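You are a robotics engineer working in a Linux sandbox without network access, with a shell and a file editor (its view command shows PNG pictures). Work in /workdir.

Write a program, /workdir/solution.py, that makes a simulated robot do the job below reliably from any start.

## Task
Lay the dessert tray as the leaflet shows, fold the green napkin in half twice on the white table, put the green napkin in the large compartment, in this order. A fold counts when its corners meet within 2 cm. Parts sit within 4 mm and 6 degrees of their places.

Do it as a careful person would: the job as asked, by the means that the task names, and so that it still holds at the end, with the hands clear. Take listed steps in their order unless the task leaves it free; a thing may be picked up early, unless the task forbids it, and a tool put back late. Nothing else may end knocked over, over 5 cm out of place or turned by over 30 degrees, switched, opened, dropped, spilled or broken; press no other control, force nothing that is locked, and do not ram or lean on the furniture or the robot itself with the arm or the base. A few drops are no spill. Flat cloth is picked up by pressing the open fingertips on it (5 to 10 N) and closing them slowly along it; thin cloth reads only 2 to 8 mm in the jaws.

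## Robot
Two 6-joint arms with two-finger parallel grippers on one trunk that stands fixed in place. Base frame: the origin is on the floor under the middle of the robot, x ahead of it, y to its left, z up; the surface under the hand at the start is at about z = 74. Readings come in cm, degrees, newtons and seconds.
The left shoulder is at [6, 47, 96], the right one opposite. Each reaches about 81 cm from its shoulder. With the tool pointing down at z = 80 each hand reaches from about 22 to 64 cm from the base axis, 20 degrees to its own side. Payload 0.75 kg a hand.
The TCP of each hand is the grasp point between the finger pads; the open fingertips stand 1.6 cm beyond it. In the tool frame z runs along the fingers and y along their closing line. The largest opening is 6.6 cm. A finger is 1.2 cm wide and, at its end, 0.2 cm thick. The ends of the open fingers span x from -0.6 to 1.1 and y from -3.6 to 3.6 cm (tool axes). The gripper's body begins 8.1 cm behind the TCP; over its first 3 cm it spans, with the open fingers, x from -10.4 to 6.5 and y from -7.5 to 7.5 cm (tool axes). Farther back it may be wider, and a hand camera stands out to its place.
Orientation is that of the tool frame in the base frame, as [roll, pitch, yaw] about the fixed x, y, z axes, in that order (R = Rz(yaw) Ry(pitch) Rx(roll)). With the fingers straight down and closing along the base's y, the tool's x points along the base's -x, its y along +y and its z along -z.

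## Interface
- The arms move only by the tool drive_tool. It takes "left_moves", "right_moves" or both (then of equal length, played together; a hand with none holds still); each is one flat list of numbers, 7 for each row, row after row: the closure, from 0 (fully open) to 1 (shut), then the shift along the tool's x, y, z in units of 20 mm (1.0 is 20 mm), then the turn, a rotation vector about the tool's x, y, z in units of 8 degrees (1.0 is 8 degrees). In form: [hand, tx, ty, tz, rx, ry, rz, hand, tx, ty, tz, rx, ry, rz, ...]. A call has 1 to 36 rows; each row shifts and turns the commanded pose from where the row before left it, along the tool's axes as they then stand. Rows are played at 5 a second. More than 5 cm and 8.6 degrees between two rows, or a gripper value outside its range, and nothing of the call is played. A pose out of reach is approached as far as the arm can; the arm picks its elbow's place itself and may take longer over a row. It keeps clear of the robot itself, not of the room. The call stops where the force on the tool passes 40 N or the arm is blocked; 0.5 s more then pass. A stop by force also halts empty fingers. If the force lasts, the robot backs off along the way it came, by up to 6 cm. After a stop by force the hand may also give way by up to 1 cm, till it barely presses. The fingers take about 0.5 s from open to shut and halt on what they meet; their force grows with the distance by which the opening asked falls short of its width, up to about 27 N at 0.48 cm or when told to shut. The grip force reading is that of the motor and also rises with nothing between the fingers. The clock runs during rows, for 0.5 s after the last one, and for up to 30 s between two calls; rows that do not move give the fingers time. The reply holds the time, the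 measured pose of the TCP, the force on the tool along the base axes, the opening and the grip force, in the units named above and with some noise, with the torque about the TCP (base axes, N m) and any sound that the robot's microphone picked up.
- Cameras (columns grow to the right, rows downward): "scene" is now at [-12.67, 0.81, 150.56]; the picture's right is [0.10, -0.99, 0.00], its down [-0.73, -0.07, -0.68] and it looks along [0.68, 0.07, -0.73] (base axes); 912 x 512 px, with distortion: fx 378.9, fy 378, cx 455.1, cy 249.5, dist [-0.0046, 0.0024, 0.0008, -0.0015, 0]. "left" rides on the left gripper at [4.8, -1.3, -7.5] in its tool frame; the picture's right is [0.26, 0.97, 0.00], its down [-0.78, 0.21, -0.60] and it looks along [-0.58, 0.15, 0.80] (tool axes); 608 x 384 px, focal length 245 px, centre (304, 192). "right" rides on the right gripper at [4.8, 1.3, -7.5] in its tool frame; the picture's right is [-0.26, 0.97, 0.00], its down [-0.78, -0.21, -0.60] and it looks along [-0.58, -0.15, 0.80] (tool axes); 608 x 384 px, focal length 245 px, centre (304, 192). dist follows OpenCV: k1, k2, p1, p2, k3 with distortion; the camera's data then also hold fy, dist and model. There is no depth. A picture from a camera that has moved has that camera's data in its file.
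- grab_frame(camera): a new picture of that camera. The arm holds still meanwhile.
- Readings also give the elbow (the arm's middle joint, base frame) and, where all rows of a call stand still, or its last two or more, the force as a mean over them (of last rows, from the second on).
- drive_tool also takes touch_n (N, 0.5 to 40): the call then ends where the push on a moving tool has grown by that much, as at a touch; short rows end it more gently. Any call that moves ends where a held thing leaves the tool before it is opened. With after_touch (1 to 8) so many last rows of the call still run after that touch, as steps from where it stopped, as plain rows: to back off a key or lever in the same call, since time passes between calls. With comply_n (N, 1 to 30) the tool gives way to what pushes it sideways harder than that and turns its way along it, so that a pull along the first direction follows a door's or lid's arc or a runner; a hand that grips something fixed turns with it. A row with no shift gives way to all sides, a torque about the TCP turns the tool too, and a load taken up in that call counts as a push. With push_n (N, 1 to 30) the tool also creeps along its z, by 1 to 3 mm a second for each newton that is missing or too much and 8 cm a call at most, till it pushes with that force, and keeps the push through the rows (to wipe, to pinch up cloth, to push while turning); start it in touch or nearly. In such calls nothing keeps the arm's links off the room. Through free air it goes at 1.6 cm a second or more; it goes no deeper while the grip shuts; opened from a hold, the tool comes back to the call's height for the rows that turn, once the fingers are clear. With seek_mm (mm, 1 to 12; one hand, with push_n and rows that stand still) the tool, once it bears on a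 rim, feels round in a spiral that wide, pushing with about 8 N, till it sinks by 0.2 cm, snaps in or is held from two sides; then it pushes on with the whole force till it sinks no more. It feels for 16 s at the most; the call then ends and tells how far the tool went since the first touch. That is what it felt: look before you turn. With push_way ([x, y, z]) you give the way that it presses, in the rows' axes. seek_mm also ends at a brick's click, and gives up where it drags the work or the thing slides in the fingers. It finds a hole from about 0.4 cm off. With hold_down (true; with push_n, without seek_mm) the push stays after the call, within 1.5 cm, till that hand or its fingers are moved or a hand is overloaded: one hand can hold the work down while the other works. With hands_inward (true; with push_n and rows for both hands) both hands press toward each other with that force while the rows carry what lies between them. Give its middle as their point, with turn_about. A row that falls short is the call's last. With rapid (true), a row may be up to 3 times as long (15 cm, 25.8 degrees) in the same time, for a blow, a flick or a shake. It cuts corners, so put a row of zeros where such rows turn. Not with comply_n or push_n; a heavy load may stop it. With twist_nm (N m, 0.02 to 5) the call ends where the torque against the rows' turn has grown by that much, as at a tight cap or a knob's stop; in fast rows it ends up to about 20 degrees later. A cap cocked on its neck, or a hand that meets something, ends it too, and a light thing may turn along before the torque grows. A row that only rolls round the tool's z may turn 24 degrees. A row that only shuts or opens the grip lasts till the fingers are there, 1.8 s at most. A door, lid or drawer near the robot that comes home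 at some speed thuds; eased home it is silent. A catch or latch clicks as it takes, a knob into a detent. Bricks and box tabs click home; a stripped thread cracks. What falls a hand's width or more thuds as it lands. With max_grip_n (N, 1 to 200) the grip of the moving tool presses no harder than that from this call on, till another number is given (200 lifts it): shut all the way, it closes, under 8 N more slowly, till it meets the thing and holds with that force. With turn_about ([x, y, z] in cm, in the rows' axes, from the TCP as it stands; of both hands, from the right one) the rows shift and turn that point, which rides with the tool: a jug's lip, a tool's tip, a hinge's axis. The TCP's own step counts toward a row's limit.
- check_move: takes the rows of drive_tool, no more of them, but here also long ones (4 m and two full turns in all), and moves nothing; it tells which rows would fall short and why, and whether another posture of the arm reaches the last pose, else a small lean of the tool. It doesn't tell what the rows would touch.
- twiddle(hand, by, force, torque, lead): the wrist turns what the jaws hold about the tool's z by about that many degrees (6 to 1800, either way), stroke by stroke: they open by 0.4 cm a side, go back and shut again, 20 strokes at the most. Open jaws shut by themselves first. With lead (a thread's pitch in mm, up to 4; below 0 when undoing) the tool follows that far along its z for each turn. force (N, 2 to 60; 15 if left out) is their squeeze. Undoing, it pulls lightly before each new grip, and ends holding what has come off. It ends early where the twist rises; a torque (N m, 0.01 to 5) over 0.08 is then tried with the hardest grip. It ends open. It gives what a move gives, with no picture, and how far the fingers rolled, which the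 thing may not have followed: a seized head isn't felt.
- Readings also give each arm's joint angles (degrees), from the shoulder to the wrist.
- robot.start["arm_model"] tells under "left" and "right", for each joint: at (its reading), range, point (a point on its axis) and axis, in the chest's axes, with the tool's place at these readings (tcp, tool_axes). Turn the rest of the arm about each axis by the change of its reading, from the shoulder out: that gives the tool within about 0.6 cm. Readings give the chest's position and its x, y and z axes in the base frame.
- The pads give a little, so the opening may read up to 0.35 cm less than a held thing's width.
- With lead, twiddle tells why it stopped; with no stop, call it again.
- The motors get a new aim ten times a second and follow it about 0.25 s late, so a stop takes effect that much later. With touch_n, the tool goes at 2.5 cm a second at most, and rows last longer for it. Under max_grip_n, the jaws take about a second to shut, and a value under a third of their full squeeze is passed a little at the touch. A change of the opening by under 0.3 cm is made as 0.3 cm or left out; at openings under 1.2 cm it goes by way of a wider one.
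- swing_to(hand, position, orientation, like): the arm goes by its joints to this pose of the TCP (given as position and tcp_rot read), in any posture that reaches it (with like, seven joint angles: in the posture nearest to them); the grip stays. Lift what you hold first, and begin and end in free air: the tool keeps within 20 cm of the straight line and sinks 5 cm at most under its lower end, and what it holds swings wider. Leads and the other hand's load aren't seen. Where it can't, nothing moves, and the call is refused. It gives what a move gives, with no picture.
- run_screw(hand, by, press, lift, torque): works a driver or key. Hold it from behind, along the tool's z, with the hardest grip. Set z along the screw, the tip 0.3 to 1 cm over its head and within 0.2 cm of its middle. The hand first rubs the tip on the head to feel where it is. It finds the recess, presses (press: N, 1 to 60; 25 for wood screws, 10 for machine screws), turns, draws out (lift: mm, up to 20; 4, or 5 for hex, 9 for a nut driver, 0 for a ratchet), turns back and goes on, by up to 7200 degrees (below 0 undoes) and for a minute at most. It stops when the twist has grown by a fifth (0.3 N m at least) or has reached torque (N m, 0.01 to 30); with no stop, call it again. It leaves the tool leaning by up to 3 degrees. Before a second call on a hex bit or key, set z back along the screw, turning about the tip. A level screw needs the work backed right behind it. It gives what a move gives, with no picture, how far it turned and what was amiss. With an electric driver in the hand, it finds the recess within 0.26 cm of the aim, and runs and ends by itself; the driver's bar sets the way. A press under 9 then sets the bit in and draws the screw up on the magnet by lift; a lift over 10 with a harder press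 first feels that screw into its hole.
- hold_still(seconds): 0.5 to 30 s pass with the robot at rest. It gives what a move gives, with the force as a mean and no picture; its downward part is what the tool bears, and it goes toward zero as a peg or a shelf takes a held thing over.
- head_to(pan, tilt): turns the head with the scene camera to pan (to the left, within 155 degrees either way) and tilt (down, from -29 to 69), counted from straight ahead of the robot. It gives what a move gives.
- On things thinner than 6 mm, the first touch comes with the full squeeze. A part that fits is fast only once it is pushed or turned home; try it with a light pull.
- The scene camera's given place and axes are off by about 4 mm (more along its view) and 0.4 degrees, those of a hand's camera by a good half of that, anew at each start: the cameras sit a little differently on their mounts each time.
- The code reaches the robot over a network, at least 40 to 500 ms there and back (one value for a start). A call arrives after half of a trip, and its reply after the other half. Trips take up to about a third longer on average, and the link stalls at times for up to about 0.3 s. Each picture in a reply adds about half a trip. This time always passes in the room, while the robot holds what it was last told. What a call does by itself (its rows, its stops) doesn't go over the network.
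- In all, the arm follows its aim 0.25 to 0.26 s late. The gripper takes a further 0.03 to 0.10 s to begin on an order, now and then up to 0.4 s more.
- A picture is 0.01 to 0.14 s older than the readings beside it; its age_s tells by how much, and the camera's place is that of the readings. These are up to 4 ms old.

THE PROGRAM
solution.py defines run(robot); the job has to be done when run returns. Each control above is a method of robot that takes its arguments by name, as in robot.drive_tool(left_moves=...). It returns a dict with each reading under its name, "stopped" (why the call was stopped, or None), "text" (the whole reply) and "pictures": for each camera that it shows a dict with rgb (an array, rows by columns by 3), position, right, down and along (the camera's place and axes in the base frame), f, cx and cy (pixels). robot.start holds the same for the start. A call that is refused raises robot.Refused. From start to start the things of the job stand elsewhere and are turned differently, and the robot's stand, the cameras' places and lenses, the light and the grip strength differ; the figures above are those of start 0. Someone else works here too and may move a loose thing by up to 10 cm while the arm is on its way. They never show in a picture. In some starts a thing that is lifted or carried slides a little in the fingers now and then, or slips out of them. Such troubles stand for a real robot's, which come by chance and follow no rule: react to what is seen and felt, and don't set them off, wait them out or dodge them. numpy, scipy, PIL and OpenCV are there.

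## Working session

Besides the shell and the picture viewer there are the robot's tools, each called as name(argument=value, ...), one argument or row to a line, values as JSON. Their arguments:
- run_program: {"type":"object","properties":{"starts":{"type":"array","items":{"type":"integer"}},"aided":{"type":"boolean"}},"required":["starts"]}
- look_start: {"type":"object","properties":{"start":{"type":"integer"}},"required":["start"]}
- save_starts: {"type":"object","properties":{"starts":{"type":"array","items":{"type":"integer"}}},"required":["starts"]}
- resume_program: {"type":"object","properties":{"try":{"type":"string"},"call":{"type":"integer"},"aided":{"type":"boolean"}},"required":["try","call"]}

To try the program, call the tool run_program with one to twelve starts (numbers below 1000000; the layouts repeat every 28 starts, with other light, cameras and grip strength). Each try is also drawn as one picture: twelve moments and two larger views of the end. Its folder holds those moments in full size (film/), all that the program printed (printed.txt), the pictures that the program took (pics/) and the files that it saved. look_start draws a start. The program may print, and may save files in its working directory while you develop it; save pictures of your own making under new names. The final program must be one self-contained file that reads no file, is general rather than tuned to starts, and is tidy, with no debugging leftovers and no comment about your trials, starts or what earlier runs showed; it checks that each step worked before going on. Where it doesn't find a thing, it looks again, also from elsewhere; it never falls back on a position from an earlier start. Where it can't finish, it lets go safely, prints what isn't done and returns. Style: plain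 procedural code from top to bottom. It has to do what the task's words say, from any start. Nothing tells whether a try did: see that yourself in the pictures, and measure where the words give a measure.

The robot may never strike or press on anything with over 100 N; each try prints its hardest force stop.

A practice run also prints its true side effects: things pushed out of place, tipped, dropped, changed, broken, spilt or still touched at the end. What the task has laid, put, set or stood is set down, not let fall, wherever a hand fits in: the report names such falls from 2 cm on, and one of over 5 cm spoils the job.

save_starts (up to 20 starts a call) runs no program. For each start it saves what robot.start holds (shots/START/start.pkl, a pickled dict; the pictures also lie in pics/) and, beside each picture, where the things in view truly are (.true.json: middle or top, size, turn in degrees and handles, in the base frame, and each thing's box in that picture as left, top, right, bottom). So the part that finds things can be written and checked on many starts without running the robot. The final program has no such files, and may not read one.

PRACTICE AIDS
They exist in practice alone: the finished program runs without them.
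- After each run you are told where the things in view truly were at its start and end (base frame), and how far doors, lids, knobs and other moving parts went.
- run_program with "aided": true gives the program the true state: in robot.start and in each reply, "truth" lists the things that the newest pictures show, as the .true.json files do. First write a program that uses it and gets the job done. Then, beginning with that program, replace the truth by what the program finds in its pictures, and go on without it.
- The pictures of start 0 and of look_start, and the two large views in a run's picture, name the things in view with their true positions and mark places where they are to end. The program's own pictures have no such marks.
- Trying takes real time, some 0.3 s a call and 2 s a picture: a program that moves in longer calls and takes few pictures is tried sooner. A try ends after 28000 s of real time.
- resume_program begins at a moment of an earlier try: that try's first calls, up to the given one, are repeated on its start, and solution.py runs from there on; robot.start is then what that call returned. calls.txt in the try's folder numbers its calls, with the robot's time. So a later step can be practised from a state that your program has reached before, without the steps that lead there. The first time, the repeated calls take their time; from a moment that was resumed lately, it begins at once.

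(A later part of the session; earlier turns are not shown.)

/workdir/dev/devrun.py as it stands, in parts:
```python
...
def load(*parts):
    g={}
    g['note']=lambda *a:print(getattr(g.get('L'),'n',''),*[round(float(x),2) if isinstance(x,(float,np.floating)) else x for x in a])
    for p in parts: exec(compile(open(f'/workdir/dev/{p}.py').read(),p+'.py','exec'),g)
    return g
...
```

```bash
cd /workdir/dev; python - <<'E'
import pickle,glob
for f in sorted(glob.glob('/workdir/runs/0*/log.pkl')):
    try: L=pickle.load(open(f,'rb'))
    except Exception: continue
    t=None
    for e in L:
        if e[0]=='pic' or len(e)<5 or not isinstance(e[3],dict): continue
        if 'out of reach' in e[3].get('text','') and '030_start13' not in f:
            n=max(len(e[1].get(h+'_moves',[])) for h in('left','right'))//7
            print(f[14:25],e[-1],e[2][:30],n,'rows',t and round(e[3]['t']-t,1),[l[:5]+l[56:] for l in e[3]['text'].split('\n') if 'reach' in l][0][:130])
        t=e[3].get('t')
E
sed -n 1,60p p3_parts.py; grep -n "^def " p3_parts.py; grep -n -A22 "^def begin" p*.py; grep -n -A6 "^def before_leaflet" p*.py
```

```text
008_start5/ 151 lay>put>follow>drive 5 rows 1.7 rightn: row 4 (row 4: joint 2 at its end (1 is at the shoulder); short by 0.7 cm and 1.0 degrees)
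008_start5/ 159 lay>put>follow>drive 5 rows 1.7 rightn: row 4 (row 4: joint 2 at its end (1 is at the shoulder); short by 1.0 cm and 1.0 degrees)
008_start5/ 162 lay>put>follow>drive 4 rows 1.8 rightn: row 3 (row 3: joint 2 at its end (1 is at the shoulder); short by 2.2 cm and 2.0 degrees)
008_start5/ 167 park>move>follow>drive 19 rows 5.5 rightn: row 2 (row 2: the arm is stretched; short by 1.3 cm and 0.0 degrees)
010_start19 185 put>put>follow>drive 5 rows 1.3 rightn: row 3 (row 3: joint 2 at its end (1 is at the shoulder); short by 0.4 cm and 0.0 degrees)
011_start4/ 191 park>move>follow>drive 36 rows 4.5 rightn: row 19 (row 19: joint 6 at its end (1 is at the shoulder); short by 1.4 cm and 6.0 degrees)
011_start4/ 192 park>move>follow>drive 12 rows 0.9 rightn: row 1 (row 1: joint 6 at its end (1 is at the shoulder); short by 0.6 cm and 4.0 degrees)
016_start10 27 park>move>follow>drive 33 rows 2.4 rightn: row 7 (row 7: joint 6 at its end (1 is at the shoulder); short by 0.6 cm and 3.0 degrees)
016_start2/ 23 quick_start>move>follow>drive 15 rows 3.6 rightn: row 15 (row 15: the arm can't take that pose from this posture; short by 0.3 cm and 0.0 degrees)
016_start27 13 quick_start>move>follow>drive 15 rows 3.3 rightn: row 14 (row 14: the arm would meet the robot's body; short by 0.7 cm and 0.0 degrees)
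016_start27 18 quick_start>move>follow>drive 19 rows 4.1 rightn: row 17 (row 17: the arm would meet the robot's body; short by 2.1 cm and 1.0 degrees)
016_start27 24 quick_start>move>follow>drive 26 rows 6.2 left : row 25 (row 25: the arm can't take that pose from this posture; short by 2.6 cm and 0.0 degrees)
016_start4/ 15 park>move>follow>drive 36 rows 3.2 rightn: row 11 (row 11: joint 4 at its end (1 is at the shoulder); short by 0.8 cm and 6.0 degrees)
016_start4/ 16 park>move>follow>drive 17 rows 1.1 rightn: row 2 (row 2: joint 4 at its end (1 is at the shoulder); short by 0.7 cm and 4.0 degrees)
016_start4/ 22 park>move>follow>drive 36 rows 1.1 rightn: row 2 (row 2: joint 4 at its end (1 is at the shoulder); short by 1.4 cm and 7.0 degrees)
016_start4/ 23 park>move>follow>drive 5 rows 1.3 rightn: row 2 (row 2: joint 4 at its end (1 is at the shoulder); short by 0.6 cm and 3.0 degrees)
016_start4/ 29 park>move>follow>drive 36 rows 1.1 rightn: row 2 (row 2: joint 4 at its end (1 is at the shoulder); short by 0.9 cm and 6.0 degrees)
016_start4/ 30 park>move>follow>drive 5 rows 0.9 rightn: row 1 (row 1: joint 4 at its end (1 is at the shoulder); short by 0.8 cm and 4.0 degrees)
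017_start10 27 park>move>follow>drive 33 rows 2.5 rightn: row 8 (row 8: joint 6 at its end (1 is at the shoulder); short by 1.1 cm and 6.0 degrees)
017_start19 66 pinch>move>follow>drive 11 rows 2.1 rightn: row 7 (row 7: joint 2 at its end (1 is at the shoulder); short by 0.8 cm and 0.0 degrees)
017_start19 69 main>pinch>set_jaws>drive 8 rows 1.9 rightn: row 6 (row 6: joint 2 at its end (1 is at the shoulder); short by 0.0 cm and 0.0 degrees)
017_start19 74 pinch>move>follow>drive 12 rows 2.3 rightn: row 8 (row 8: joint 2 at its end (1 is at the shoulder); short by 0.8 cm and 0.0 degrees)
017_start19 77 main>pinch>set_jaws>drive 8 rows 1.9 rightn: row 5 (row 5: joint 2 at its end (1 is at the shoulder); short by 0.0 cm and 0.0 degrees)
017_start19 82 pinch>move>follow>drive 12 rows 2.6 rightn: row 9 (row 9: joint 2 at its end (1 is at the shoulder); short by 0.7 cm and 1.0 degrees)
017_start19 85 main>pinch>set_jaws>drive 8 rows 1.7 rightn: row 5 (row 5: joint 2 at its end (1 is at the shoulder); short by 0.0 cm and 0.0 degrees)
017_start2/ 18 quick_start>move>follow>drive 15 rows 3.7 rightn: row 15 (row 15: the arm can't take that pose from this posture; short by 0.5 cm and 0.0 degrees)
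017_start25 59 pinch>move>follow>drive 16 rows 3.0 rightn: row 9 (row 9: joint 2 at its end (1 is at the shoulder); short by 0.5 cm and 0.0 degrees)
017_start25 62 main>pinch>set_jaws>drive 8 rows 2.4 rightn: row 6 (row 6: joint 2 at its end (1 is at the shoulder); short by 0.0 cm and 0.0 degrees)
017_start25 67 pinch>move>follow>drive 16 rows 3.2 rightn: row 11 (row 11: joint 2 at its end (1 is at the shoulder); short by 0.6 cm and 0.0 degrees)
017_start25 70 main>pinch>set_jaws>drive 8 rows 2.0 rightn: row 4 (row 4: joint 2 at its end (1 is at the shoulder); short by 0.0 cm and 0.0 degrees)
017_start25 75 pinch>move>follow>drive 15 rows 2.8 rightn: row 9 (row 9: joint 2 at its end (1 is at the shoulder); short by 0.6 cm and 0.0 degrees)
017_start25 78 main>pinch>set_jaws>drive 8 rows 2.2 rightn: row 4 (row 4: joint 2 at its end (1 is at the shoulder); short by 0.0 cm and 0.0 degrees)
017_start27 13 quick_start>move>follow>drive 19 rows 4.0 rightn: row 17 (row 17: the arm would meet the robot's body; short by 2.7 cm and 1.0 degrees)
017_start27 19 quick_start>move>follow>drive 26 rows 6.0 left : row 25 (row 25: the arm can't take that pose from this posture; short by 2.6 cm and 0.0 degrees)
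017_start27 63 main>pinch>set_jaws>drive 8 rows 2.7 rightn: row 4 (row 4: joint 2 at its end (1 is at the shoulder); short by 0.0 cm and 0.0 degrees)
017_start27 71 main>pinch>set_jaws>drive 8 rows 7.0 rightn: row 3 (row 3: joint 2 at its end (1 is at the shoulder); short by 0.0 cm and 0.0 degrees)
017_start3/ 73 pinch>move>follow>drive 8 rows 2.2 rightn: row 6 (row 6: joint 2 at its end (1 is at the shoulder); short by 0.8 cm and 0.0 degrees)
017_start3/ 74 go>main>pinch>drive 4 rows 1.0 rightn: row 2 (row 2: joint 2 at its end (1 is at the shoulder); short by 0.0 cm and 0.0 degrees)
017_start3/ 76 main>pinch>set_jaws>drive 8 rows 1.1 rightn: row 1 (row 1: joint 2 at its end (1 is at the shoulder); short by 0.0 cm and 0.0 degrees)
017_start3/ 81 pinch>move>follow>drive 9 rows 2.1 rightn: row 6 (row 6: joint 2 at its end (1 is at the shoulder); short by 0.8 cm and 0.0 degrees)
017_start3/ 82 go>main>pinch>drive 4 rows 1.1 rightn: row 2 (row 2: joint 2 at its end (1 is at the shoulder); short by 0.0 cm and 0.0 degrees)
017_start3/ 84 main>pinch>set_jaws>drive 8 rows 1.1 rightn: row 1 (row 1: joint 2 at its end (1 is at the shoulder); short by 0.0 cm and 0.0 degrees)
017_start3/ 89 pinch>move>follow>drive 9 rows 2.1 rightn: row 5 (row 5: joint 2 at its end (1 is at the shoulder); short by 0.4 cm and 0.0 degrees)
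017_start3/ 90 go>main>pinch>drive 4 rows 1.1 rightn: row 2 (row 2: joint 2 at its end (1 is at the shoulder); short by 0.0 cm and 0.0 degrees)
017_start3/ 92 main>pinch>set_jaws>drive 8 rows 1.2 rightn: row 1 (row 1: joint 2 at its end (1 is at the shoulder); short by 0.0 cm and 0.0 degrees)
019_start10 27 park>move>follow>drive 33 rows 2.3 rightn: row 7 (row 7: joint 6 at its end (1 is at the shoulder); short by 0.6 cm and 3.0 degrees)
019_start10 109 guide>move>follow>drive 27 rows 2.3 left : row 7 (row 7: the arm would meet the other arm; short by 0.9 cm and 2.0 degrees)
019_start10 130 park>move>follow>drive 26 rows 1.6 rightn: row 5 (row 5: the arm would meet the other arm; short by 3.4 cm and 0.0 degrees)
019_start10 139 park>move>follow>drive 36 rows 1.1 rightn: row 2 (row 2: the arm would meet the other arm; short by 1.3 cm and 0.0 degrees)
019_start10 140 park>move>follow>drive 1 rows 0.8 rightn: row 1 (row 1: the arm would meet the other arm; short by 2.5 cm and 7.0 degrees)
019_start10 142 travel>move>follow>drive 7 rows 2.0 rightn: row 2 (row 2: the arm would meet the other arm; short by 2.6 cm and 2.0 degrees)
019_start10 149 park>move>follow>drive 36 rows 1.2 rightn: row 2 (row 2: the arm would meet the other arm; short by 1.3 cm and 0.0 degrees)
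019_start10 150 park>move>follow>drive 1 rows 0.8 rightn: row 1 (row 1: the arm would meet the other arm; short by 2.6 cm and 7.0 degrees)
019_start10 152 travel>move>follow>drive 8 rows 2.0 rightn: row 1 (row 1: the arm would meet the other arm; short by 2.7 cm and 1.0 degrees)
019_start10 159 park>move>follow>drive 36 rows 1.1 rightn: row 2 (row 2: the arm would meet the other arm; short by 1.2 cm and 0.0 degrees)
019_start10 160 park>move>follow>drive 1 rows 0.8 rightn: row 1 (row 1: the arm would meet the other arm; short by 2.1 cm and 6.0 degrees)
019_start10 162 travel>move>follow>drive 7 rows 2.0 rightn: row 2 (row 2: the arm would meet the other arm; short by 2.5 cm and 2.0 degrees)
019_start10 169 park>move>follow>drive 36 rows 1.1 rightn: row 2 (row 2: the arm would meet the other arm; short by 1.2 cm and 0.0 degrees)
019_start10 170 park>move>follow>drive 1 rows 0.8 rightn: row 1 (row 1: the arm would meet the other arm; short by 2.6 cm and 7.0 degrees)
019_start10 172 travel>move>follow>drive 7 rows 2.0 rightn: row 2 (row 2: the arm would meet the other arm; short by 2.5 cm and 2.0 degrees)
019_start10 179 park>move>follow>drive 36 rows 1.0 rightn: row 2 (row 2: the arm would meet the other arm; short by 1.4 cm and 0.0 degrees)
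019_start10 180 park>move>follow>drive 1 rows 0.9 rightn: row 1 (row 1: the arm would meet the other arm; short by 2.4 cm and 7.0 degrees)
019_start10 182 travel>move>follow>drive 7 rows 2.0 rightn: row 2 (row 2: the arm would meet the other arm; short by 2.4 cm and 3.0 degrees)
019_start10 189 park>move>follow>drive 36 rows 1.1 rightn: row 2 (row 2: the arm would meet the other arm; short by 1.6 cm and 0.0 degrees)
019_start10 190 park>move>follow>drive 1 rows 0.9 rightn: row 1 (row 1: the arm would meet the other arm; short by 2.4 cm and 7.0 degrees)
019_start10 192 travel>move>follow>drive 7 rows 1.9 rightn: row 2 (row 2: the arm would meet the other arm; short by 2.6 cm and 2.0 degrees)
019_start10 199 park>move>follow>drive 36 rows 1.2 rightn: row 2 (row 2: the arm would meet the other arm; short by 1.6 cm and 0.0 degrees)
019_start10 200 park>move>follow>drive 1 rows 0.8 rightn: row 1 (row 1: the arm would meet the other arm; short by 2.6 cm and 7.0 degrees)
019_start10 202 travel>move>follow>drive 7 rows 2.0 rightn: row 2 (row 2: the arm would meet the other arm; short by 2.5 cm and 2.0 degrees)
019_start2/ 151 park>move>follow>drive 26 rows 1.6 left : row 5 (row 5: the arm would meet the other arm; short by 2.4 cm and 0.0 degrees)
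019_start2/ 153 travel>move>follow>drive 7 rows 1.9 left : row 1 (row 1: the arm would meet the other arm; short by 2.7 cm and 2.0 degrees)
019_start2/ 155 pinch>move>follow>drive 8 rows 1.4 left : row 1 (row 1: the arm would meet the other arm; short by 1.2 cm and 5.0 degrees)
019_start2/ 156 pinch>move>follow>drive 22 rows 0.8 left : row 1 (row 1: the arm would meet the other arm; short by 1.9 cm and 3.0 degrees)
019_start2/ 159 pinch>move>follow>drive 4 rows 0.8 left : row 1 (row 1: the arm would meet the other arm; short by 3.2 cm and 8.0 degrees)
019_start2/ 160 park>move>follow>drive 23 rows 0.8 left : row 1 (row 1: the arm would meet the other arm; short by 3.4 cm and 0.0 degrees)
019_start2/ 162 travel>move>follow>drive 7 rows 1.9 left : row 2 (row 2: the arm would meet the other arm; short by 1.8 cm and 4.0 degrees)
019_start2/ 169 park>move>follow>drive 26 rows 1.3 left : row 4 (row 4: the arm would meet the other arm; short by 2.6 cm and 0.0 degrees)
019_start23 165 park>move>follow>drive 25 rows 1.0 left : row 2 (row 2: the arm would meet the other arm; short by 0.9 cm and 0.0 degrees)
019_start23 167 travel>move>follow>drive 8 rows 2.0 left : row 1 (row 1: the arm would meet the other arm; short by 4.6 cm and 2.0 degrees)
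019_start23 174 park>move>follow>drive 25 rows 0.9 left : row 1 (row 1: the arm would meet the other arm; short by 1.6 cm and 0.0 degrees)
019_start23 176 travel>move>follow>drive 25 rows 2.0 left : row 1 (row 1: the arm would meet the other arm; short by 3.0 cm and 1.0 degrees)
019_start23 178 pinch>move>follow>drive 20 rows 1.5 left : row 1 (row 1: the arm would meet the other arm; short by 2.3 cm and 8.0 degrees)
019_start23 200 guide>move>follow>drive 27 rows 2.3 left : row 7 (row 7: the arm would meet the other arm; short by 0.8 cm and 2.0 degrees)
019_start27 13 quick_start>move>follow>drive 19 rows 4.0 rightn: row 17 (row 17: the arm would meet the robot's body; short by 2.5 cm and 1.0 degrees)
019_start27 19 quick_start>move>follow>drive 26 rows 6.4 left : row 25 (row 25: the arm can't take that pose from this posture; short by 2.7 cm and 0.0 degrees)
019_start3/ 109 park>move>follow>drive 28 rows 1.4 rightn: row 4 (row 4: the arm would meet the other arm; short by 2.1 cm and 0.0 degrees)
020_start10 27 park>move>follow>drive 33 rows 2.4 rightn: row 7 (row 7: joint 6 at its end (1 is at the shoulder); short by 0.6 cm and 3.0 degrees)
020_start27 18 quick_start>move>follow>drive 15 rows 3.4 rightn: row 14 (row 14: the arm would meet the robot's body; short by 1.2 cm and 1.0 degrees)
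020_start27 23 quick_start>move>follow>drive 19 rows 4.0 rightn: row 17 (row 17: the arm would meet the robot's body; short by 2.9 cm and 1.0 degrees)
020_start27 29 quick_start>move>follow>drive 26 rows 6.1 left : row 25 (row 25: the arm can't take that pose from this posture; short by 2.7 cm and 0.0 degrees)
022_start3/ 5 pinch>move>follow>drive 7 rows 1.6 left : row 2 (row 2: the arm would meet the other arm; short by 0.8 cm and 0.0 degrees)
028_start3/ 6 pinch>move>follow>drive 7 rows 1.6 left : row 2 (row 2: the arm would meet the other arm; short by 0.8 cm and 0.0 degrees)
029_start3/ 3 main>move>follow>drive 7 rows 1.2 left : row 3 (row 3: the arm would meet the other arm; short by 0.8 cm and 0.0 degrees)
030_start3/ 159 fold_along>move>follow>drive 11 rows 1.7 left : row 5 (row 5: the arm would meet the robot's body; short by 1.2 cm and 0.0 degrees)
030_start4/ 15 park>move>follow>drive 36 rows 2.8 rightn: row 10 (row 10: the arm can't take that pose from this posture; short by 0.6 cm and 6.0 degrees)
030_start4/ 16 park>move>follow>drive 17 rows 1.7 rightn: row 5 (row 5: joint 4 at its end (1 is at the shoulder); short by 1.0 cm and 7.0 degrees)
030_start4/ 22 park>move>follow>drive 36 rows 1.1 rightn: row 2 (row 2: joint 4 at its end (1 is at the shoulder); short by 1.5 cm and 7.0 degrees)
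030_start4/ 23 park>move>follow>drive 5 rows 1.1 rightn: row 2 (row 2: joint 4 at its end (1 is at the shoulder); short by 0.8 cm and 4.0 degrees)
030_start4/ 29 park>move>follow>drive 36 rows 1.4 rightn: row 2 (row 2: joint 4 at its end (1 is at the shoulder); short by 1.1 cm and 7.0 degrees)
030_start7/ 31 quick_start>move>follow>drive 36 rows 4.8 left : row 19 (row 19: joint 6 at its end (1 is at the shoulder); short by 1.9 cm and 6.0 degrees)
030_start7/ 32 quick_start>move>follow>drive 3 rows 0.8 left : row 1 (row 1: joint 6 at its end (1 is at the shoulder); short by 2.3 cm and 1.0 degrees)
030_start7/ 35 quick_start>move>follow>drive 36 rows 0.7 left : row 1 (row 1: joint 6 at its end (1 is at the shoulder); short by 2.0 cm and 6.0 degrees)
030_start7/ 36 quick_start>move>follow>drive 1 rows 1.0 left : row 1 (row 1: joint 6 at its end (1 is at the shoulder); short by 2.2 cm and 1.0 degrees)
034_start0/ 7 park>move>follow>drive 36 rows 1.4 left : row 2 (row 2: joint 6 at its end (1 is at the shoulder); short by 1.0 cm and 0.0 degrees)
034_start0/ 13 travel>move>follow>drive 11 rows 3.0 rightn: row 9 (row 9: the arm would meet the other arm; short by 1.9 cm and 0.0 degrees)
034_start0/ 14 gather>move>follow>drive 7 rows 1.2 rightn: row 1 (row 1: the arm would meet the other arm; short by 1.4 cm and 0.0 degrees)
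034_start0/ 15 gather>move>follow>drive 21 rows 1.2 rightn: row 1 (row 1: the arm would meet the other arm; short by 1.0 cm and 1.0 degrees)
034_start0/ 21 guide>move>follow>drive 18 rows 4.0 rightn: row 12 (row 12: joint 6 at its end (1 is at the shoulder); short by 1.7 cm and 1.0 degrees)
034_start0/ 25 guide>move>follow>drive 27 rows 4.0 rightn: row 15 (row 15: joint 6 at its end (1 is at the shoulder); short by 0.8 cm and 1.0 degrees)
# ---------------------------------------------------------------- the parts

def turned(*profile):
    """Points on a round body with the given (radius, height) profile."""
    return np.array([rot_z(a) @ [r, 0, z] for r, z in profile for a in range(0, 360, 10)])


def lip(radius, angles, spout=0.4):
    """Points on the jug's lip, which is drawn out to a spout toward its x."""
    return np.array([rot_z(a) @ [radius + spout * np.exp(-(wrap(a) / 19.5) ** 2), 0, 5] for a in angles])


HANDLE = np.array([[u, s * v, z] for u in (-6.0, 0.6) for s in (-1, 1)
                   for v, z in ((0.4, 0.0), (0.57, 0.17), (0.57, 0.73), (0.4, 0.9))])

NAPKIN, TRAY, GLASS, CHERRY, JUG, LID, MACARON, SPOON = (
    "green napkin", "dessert tray", "mousse glass", "cherry", "cream jug", "jug lid", "macaron", "small spoon")

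# In the leaflet's order. pieces: convex bodies that together make up the coloured outline (for the glass, the
# mousse's top and the rim through which it is seen); place: where the foot goes, on the tray or on another
# part; hold: the point that the fingers take, where the part is so wide; bite: how far the tips pass it.
PARTS = {
    GLASS: dict(hue=(8, 33), radius=2.8, height=6.4, pieces=[turned((2.53, 5.35)), turned((2.62, 6.4))],
                on=TRAY, place=(-7.0, RING_ROW, TRAY_FLOOR), hold=(0, 0, 4.8), wide=5.6, bite=1.3, squeeze=22),
    CHERRY: dict(hue=(33, 58), radius=1.15, height=2.0,
                 pieces=[turned((0.7, 0), (1.02, 0.4), (1.17, 1), (1.02, 1.6), (0.6, 2))],
                 on=GLASS, place=(0, 0, 5.5), hold=(0, 0, 1.0), wide=2.3, bite=0.55, squeeze=8),
    JUG: dict(hue=(171, 205), radius=2.1, height=5.0,
              pieces=[turned((1.9, 0), (2.1, 1.5), (2.1, 2.6), (1.75, 4.2)),
                      np.vstack([turned((1.75, 4.2)), lip(1.9, range(0, 360, 6))])],
              on=TRAY, place=(0.5, RING_ROW, TRAY_FLOOR), hold=(0, 0, 2.4), wide=4.2, bite=1.0, squeeze=20),
    LID: dict(hue=(171, 205), radius=1.9, height=2.7,
              pieces=[turned((1.9, 0.7), (1.9, 0.9), (0.6, 1.3)), turned((1.3, 0), (1.4, 0.7)),
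                      turned((0.55, 1.3), (0.75, 2.3), (0.45, 2.7))],
              on=JUG, place=(0, 0, 4.2), hold=(0, 0, 2.25), wide=1.5, bite=0.6, squeeze=14),
    MACARON: dict(hue=(58, 95), radius=1.7, height=2.0,
                  pieces=[turned((1.3, 0), (1.7, 0.4), (1.7, 1.55), (1.2, 1.95))],
                  on=TRAY, place=(7.4, RING_ROW, TRAY_FLOOR), hold=(0, 0, 1.25), wide=3.4, bite=0.6, squeeze=8),
    SPOON: dict(hue=(145, 172), radius=1.2, height=1.1, pieces=[HANDLE],
                on=TRAY, place=(0.0, -15.0, TRAY_FLOOR), hold=(-2.2, 0, 0.55), wide=1.2, bite=0.4, squeeze=20),
}


def colour_mask(pic, name, leeway=0, vivid=0.25, sheen=0):
    """The pixels that have the part's hue, which a sheen may shift."""
    low, high = np.add(PARTS[name]["hue"], sheen)
    return ((pic["hue"] > low - leeway) & (pic["hue"] < high + leeway) & (pic["vivid"] > vivid)
            & (pic["green"] < 0.02) & (pic["fingers"] == 0))


def standing(place, yaw=0.0):
    """The pose of an upright part whose foot is at that place."""
    return np.array(place, float), rot_z(yaw)


def hulls(pic, name, pose):
    """Each piece's outline in the picture: its pixels and the points of the part that they show."""
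    found = []
    for piece in PARTS[name]["pieces"]:
        pixels = project(pic, pose[0] + piece @ pose[1].T).astype(np.float32)
3:def turned(*profile):
8:def lip(radius, angles, spout=0.4):
44:def colour_mask(pic, name, leeway=0, vivid=0.25, sheen=0):
51:def standing(place, yaw=0.0):
56:def hulls(pic, name, pose):
66:def silhouette(pic, name, pose):
72:def match_part(pic, name, pose, reach):
114:def fit_part(pics, name, pose, spread, reaches=(1.0, 0.5, 0.3, 0.15), axes=np.eye(3)):
139:def on_table(name):
144:def bowl_contrast(pic, pose):
156:def find_spout(pic, pose):
171:def search_part(pic, name, mask):
212:def pixel_grid(pic):
216:def find_table_edge(pic):
224:def find_leaflet(pic):
239:def before_leaflet(points):
245:def on_tray(place):
249:def level(name, place):
255:def find_parts(pic, names):
279:def adjust(pics, sightings):
314:def calibrate(pics):
331:def begin(robot):
p3_parts.py:331:def begin(robot):
p3_parts.py-332-    S.clear()
p3_parts.py-333-    S.update(robot=robot, reply=robot.start, mount={}, lead={}, closure={}, parts={}, error={"scene": np.zeros(6)},
p3_parts.py-334-             white={camera: np.float32([180, 180, 180]) for camera in ("scene", *SIDE)})
p3_parts.py-335-    for hand in SIDE:
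p3_parts.py-336-        S["lead"][hand], S["closure"][hand], S["error"][hand] = np.zeros(6), 0.0, NO_ERROR
p3_parts.py-337-        (p, R), shot = tcp(hand), robot.start["pictures"][hand]
p3_parts.py-338-        S["mount"][hand] = R.T @ (np.array(shot["position"]) - p), R.T @ given_axes(shot)
p3_parts.py:239:def before_leaflet(points):
p3_parts.py-240-    """How far points lie in front of the leaflet's lower edge or to its side."""
p3_parts.py-241-    local = (points[..., :2] - S["leaflet"][:2]) @ rot_z(S["leaflet"][2])[:2, :2]
p3_parts.py-242-    return np.maximum(-local[..., 0], abs(local[..., 1]) - 21 - 0.3 * np.maximum(local[..., 0], 0))
p3_parts.py-243-
p3_parts.py-244-
p3_parts.py-245-def on_tray(place):
```

```bash
cd /workdir/dev; ls; wc -l p*.py x*.py; cat p1_arm.py
```

```text
__pycache__
a.png
b.png
c.png
cal
cal.pkl
cal6.pkl
cal7.pkl
ck
cv.py
devrun.py
e.py
fit0.py
fit1.py
fit2.py
fit3.py
fit4.py
fit5.py
fit6.py
fr.py
last.py
lay28.py
lg.py
lib0.py
m0.png
m1.png
m2.png
m3.png
mock.py
mont.py
off.py
old5a.txt
old5b.txt
p1_arm.py
p2_see.py
p3_parts.py
p4_lay.py
p5_cloth.py
pv.py
rep.py
res.sh
sr.py
sv.py
sv2.py
t1.py
t10.py
t11.py
t12.py
t13.py
t14.py
t15.py
t16.py
t17.py
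t18.py
t19.py
t2.py
t20.py
t21.py
t22.py
t23.py
t24.py
t25.py
t26.py
t3.py
t4.py
t5.py
t6.py
t7.py
t8.py
t9.py
top.py
tr.py
truth.py
use.py
util.py
v.py
x1.py
x10.py
x11.py
x12.py
x2.py
x3.py
x4.py
x5.py
x6.py
x7.py
x8.py
x9.py
xc.py
zj.py
zm.py
   253 p1_arm.py
   263 p2_see.py
   338 p3_parts.py
   546 p4_lay.py
   371 p5_cloth.py
    13 pv.py
    41 x1.py
    34 x10.py
    23 x11.py
    28 x12.py
    15 x2.py
    18 x3.py
    70 x4.py
    36 x5.py
    47 x6.py
    20 x7.py
    74 x8.py
    40 x9.py
    41 xc.py
  2271 total
"""Lay the dessert tray, fold the napkin in half twice and put it in the large compartment.

Lengths are in cm and angles in degrees; places are in the base frame unless said otherwise.
"""
import itertools

import cv2
import numpy as np
from scipy import ndimage
from scipy.optimize import least_squares
from scipy.spatial.transform import Rotation

TABLE = 74.0                                    # height of the table top
TIP = 1.6                                       # fingertips beyond the TCP
OPENING = 6.6
SIDE = {"left": 1, "right": -1}
UP = np.array([0.0, 0.0, 1.0])
FLANGE = np.array([[0.0, 0, 1], [0, 1, 0], [-1, 0, 0]])     # tool axes in the last link
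# Usual size of an arm's errors: joint offsets, camera shift and turn, base shift and tilt, link lengths.
ARM_ERRORS = np.array([0.8, 0.3, 0.3, 3, 1.5, 3] + [0.2] * 3 + [0.25] * 3 + [0.4, 0.4, 0.2, 0.35, 0.35, 0.15, 0.15])
NO_ERROR = np.zeros(19)

S = {}                                          # all that is known about the robot and the room


# ---------------------------------------------------------------- geometry

def rot_x(a):
    c, s = np.cos(np.radians(a)), np.sin(np.radians(a))
    return np.array([[1, 0, 0], [0, c, -s], [0, s, c]])


def rot_y(a):
    c, s = np.cos(np.radians(a)), np.sin(np.radians(a))
    return np.array([[c, 0, s], [0, 1, 0], [-s, 0, c]])


def rot_z(a):
    c, s = np.cos(np.radians(a)), np.sin(np.radians(a))
    return np.array([[c, -s, 0], [s, c, 0], [0, 0, 1]])


def rot_vec(v):
    return cv2.Rodrigues(np.radians(np.asarray(v, float)))[0]


def turn_of(R):
    return Rotation.from_matrix(R).as_rotvec(degrees=True)


def norm(v):
    return np.linalg.norm(v, axis=-1)


def unit(v):
    return v / np.maximum(norm(v), 1e-9)[..., None]


def wrap(a, period=360):
    return (a + period / 2) % period - period / 2


def heading(v):
    return np.degrees(np.arctan2(v[1], v[0]))


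def at(place, z):
    return np.array([place[0], place[1], z], float)


# ---------------------------------------------------------------- the arms

def shoulder(hand):
    return np.array([6.0, 47.0 * SIDE[hand], 96.0])


def bearing(hand, place):
    return heading(at(place, 0) - shoulder(hand))


def tool_axes(yaw, lean=0.0, toward=None):
    """Fingers down and camera facing yaw; then the fingers swing by lean, by default toward yaw."""
    toward = yaw if toward is None else toward
    return rot_z(toward) @ rot_y(-lean) @ rot_z(yaw - toward) @ np.diag([-1.0, 1, -1])


def forward(hand, q, error=NO_ERROR):
    """The tool's pose at these joint angles, on an arm that is built with these errors."""
    q = q + error[:6]
    upper = rot_x(error[15]) @ rot_y(error[16]) @ rot_z(q[0]) @ rot_y(q[1])
    fore = upper @ rot_y(q[2] - 90)
    R = fore @ rot_x(q[3]) @ rot_y(q[4]) @ rot_x(q[5]) @ FLANGE
    wrist = shoulder(hand) + error[12:15] + upper @ [6, 0, 30 + error[17]] + (30 + error[18]) * fore[:, 0]
    return wrist + 20 * R[:, 2], R


def inverse(hand, p, R):
    """Joint angles for a pose; beyond the reach, those of the stretched arm."""
    wrist = p - 20 * R[:, 2] - shoulder(hand)
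    upper, crank = np.hypot(30, 6), np.degrees(np.arctan2(6, 30))
    d = np.clip(norm(wrist), 5, upper + 29.999)
    rise = np.degrees(np.arcsin(wrist[2] / norm(wrist)))
    a = np.degrees(np.arccos((upper ** 2 + d * d - 900) / (2 * upper * d)))
    b = np.degrees(np.arccos((900 + d * d - upper ** 2) / (60 * d)))
    M = (rot_z(heading(wrist)) @ rot_y(b - rise)).T @ R @ FLANGE.T
    last = np.degrees([np.arctan2(M[1, 0], -M[2, 0]), np.arccos(np.clip(M[0, 0], -1, 1)),
                       np.arctan2(M[0, 1], M[0, 2])])
    return np.array([heading(wrist), 90 - rise - a - crank, a + b + crank, *last])


def ease(hand, p, R):
    """Degrees left to the nearest joint limit or stretched posture; below 0 the pose is unusable."""
    q = inverse(hand, p, R)
    return min(67.5 - q[1], q[1] + 70, q[2] - 44, 165 - q[2], 120 - abs(q[3]),
               q[4] - 10, 120 - q[4], 168 - abs(q[5]))


def read_joints(hand):
    R = Rotation.from_euler("xyz", S["reply"][hand + "_tcp_rot"], degrees=True).as_matrix()
    return inverse(hand, np.array(S["reply"][hand + "_position"], float), R)


def tcp(hand):
    """The true pose of the tool: the readings, corrected by the errors that the calibration found."""
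    return forward(hand, read_joints(hand), S["error"][hand])


def joints_for(hand, p, R):
    """What the joints read when the tool truly has this pose."""
    plain = inverse(hand, p, R)
    q = plain - S["error"][hand][:6]
    return q + plain - inverse(hand, *forward(hand, q, S["error"][hand]))


def width(hand):
    return S["reply"][hand + "_gripper_width"]


def drive(rows, **options):
    """Play rows for one or both hands; returns why the robot stopped, or None."""
    for first in range(0, len(next(iter(rows.values()))), 36):
        moves = {hand + "_moves": [float(v) for row in rows[hand][first:first + 36] for v in row]
                 for hand in rows}
        S["reply"] = S["robot"].drive_tool(**moves, **options)
        if S["reply"]["stopped"]:
            for hand in rows:
                S["lead"][hand] = np.zeros(6)
            return S["reply"]["stopped"]
    return None


def command_for(q, lead):
    """The command under which the soft joints rest at q, each having last moved in the sense of lead."""
    fore = np.sin(np.radians(q[1] + q[2]))
    load = 0.37 * np.sin(np.radians(q[1] + 11)) + 0.36 * fore
    friction = np.array([0.13, 0.52 + 0.9 * load, 0.35, 0.12, 0.15, 0.18])
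    return q + lead * friction - np.array([0, 1.9 * load, 0.4 * fore, 0, 0, 0])


def follow(paths, rest=0, spread=1, **options):
    """Take each hand through its list of poses, with at least spread rows from one to the next."""
    commands = {}
    for hand, poses in paths.items():
        q, lead = read_joints(hand), S["lead"][hand]
        commands[hand] = [command_for(q, lead)]
        for p, R in poses:
            goal = joints_for(hand, p, R)
            moving = abs(goal - q) > [0.05, 0.07, 0.08, 0.15, 0.15, 0.3]
            lead, q = np.where(moving, np.sign(goal - q), lead), np.where(moving, goal, q)
            commands[hand].append(command_for(q, lead))
        S["lead"][hand] = lead
    rows = {hand: [] for hand in paths}
    for k in range(len(next(iter(paths.values())))):
        for pieces in itertools.count(spread):
            new = {}
            for hand in paths:
                poses = [forward(hand, q) for q in np.linspace(*commands[hand][k:k + 2], pieces + 1)]
                new[hand] = [np.r_[S["closure"][hand], R0.T @ (p1 - p0) / 2, turn_of(R0.T @ R1) / 8]
                             for (p0, R0), (p1, R1) in zip(poses, poses[1:])]
            if all(norm(row[1:4]) < 2.45 and norm(row[4:]) < 1.06 for hand in new for row in new[hand]):
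                break
        for hand in paths:
            rows[hand] += new[hand]
    for hand in paths:
        rows[hand] += [[S["closure"][hand], 0, 0, 0, 0, 0, 0]] * rest
    return drive(rows, **options)


def move(goals, step=3.0, rest=0, **options):
    """Take each hand along straight lines through its waypoints, in step with the other hand."""
    paths = {hand: [tcp(hand)] for hand in goals}
    for k in range(len(next(iter(goals.values())))):
        legs = {hand: (goals[hand][k][0] - paths[hand][-1][0],
                       turn_of(paths[hand][-1][1].T @ goals[hand][k][1])) for hand in goals}
        n = int(np.ceil(max(max(norm(shift) / step, norm(turn) / 7.5, 0.5) for shift, turn in legs.values())))
        for hand, (shift, turn) in legs.items():
            p, R = paths[hand][-1]
            paths[hand] += [(p + shift * i / n, R @ rot_vec(turn * i / n)) for i in range(1, n + 1)]
    return follow({hand: path[1:] for hand, path in paths.items()}, rest, **options)


def settle(hand, goal, axis=None, point=(0, 0, 0), within=0.06, press=0.65):
    """Creep a point of the tool forward along the axis onto the goal, or till it bears on something.

    Sideways it is steered by the wrist alone, whose joints stick the least. Returns how far it stays short.
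    """
    asked, first = 0.0, None
    for _ in range(16):
        p, R = tcp(hand)
        ahead = R[:, 2] if axis is None else axis
        x, y, short = np.linalg.solve(np.column_stack([R[:, 0], R[:, 1], ahead]), goal - p - R @ point)
        first = short if first is None else first
        strain, aside = asked - (first - short), np.hypot(x, y)
        if strain > (press if short > 0.22 else 0.3) or short < 0.08 and aside < within:
            break
        step = np.clip(short, 0, 0.3) * (aside < max(2 * within, 0.3 * short))
        x, y = np.array([x, y]) * min(0.85, 0.4 / max(aside, 0.1))
        asked += step
        if drive({hand: [np.r_[S["closure"][hand], (step * ahead @ R + [x, y, 0]) / 2, np.degrees([-y, x, 0]) / 160]]}):
            return short
    if strain > 0.25:
        drive({hand: [np.r_[S["closure"][hand], (0.15 - strain) * ahead @ R / 2, 0, 0, 0]]})
    return short


def way(hand, p, R, count=4):
    """Waypoints to a pose, along which the wrist rolls the way round that its joint allows."""
    p0, R0 = tcp(hand)
    roll0, roll1 = inverse(hand, p0, R0)[5], inverse(hand, p, R)[5]
    swing = turn_of((R0 @ rot_z(-roll0)).T @ R @ rot_z(-roll1))
    return [(p0 + t * (p - p0), R0 @ rot_z(-roll0) @ rot_vec(t * swing) @ rot_z(roll0 + t * (roll1 - roll0)))
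            for t in np.arange(1, count + 1) / count]


def set_jaws(hands, opening, steps=1, **options):
    rows = {}
    for hand in hands:
        closures = np.linspace(S["closure"][hand], np.clip(1 - opening / OPENING, 0, 1), steps + 1)[1:]
        rows[hand] = [[c, 0, 0, 0, 0, 0, 0] for c in closures]
        S["closure"][hand] = closures[-1]
    return drive(rows, **options)


def park(*hands):
    """Lift the hands and take them to their own sides, out of the scene camera's view of the work."""
    goals = {}
    for hand in hands:
        p, R = tcp(hand)
        home = np.array([27.0, 67.0 * SIDE[hand], 100.0])
        if norm(p - home) > 3:
            goals[hand] = [(at(q, max(q[2], 95.0)), Q) for q, Q in [(p, R)] + way(hand, home, tool_axes(0))]
    if goals:
        move(goals, step=4.0)
```

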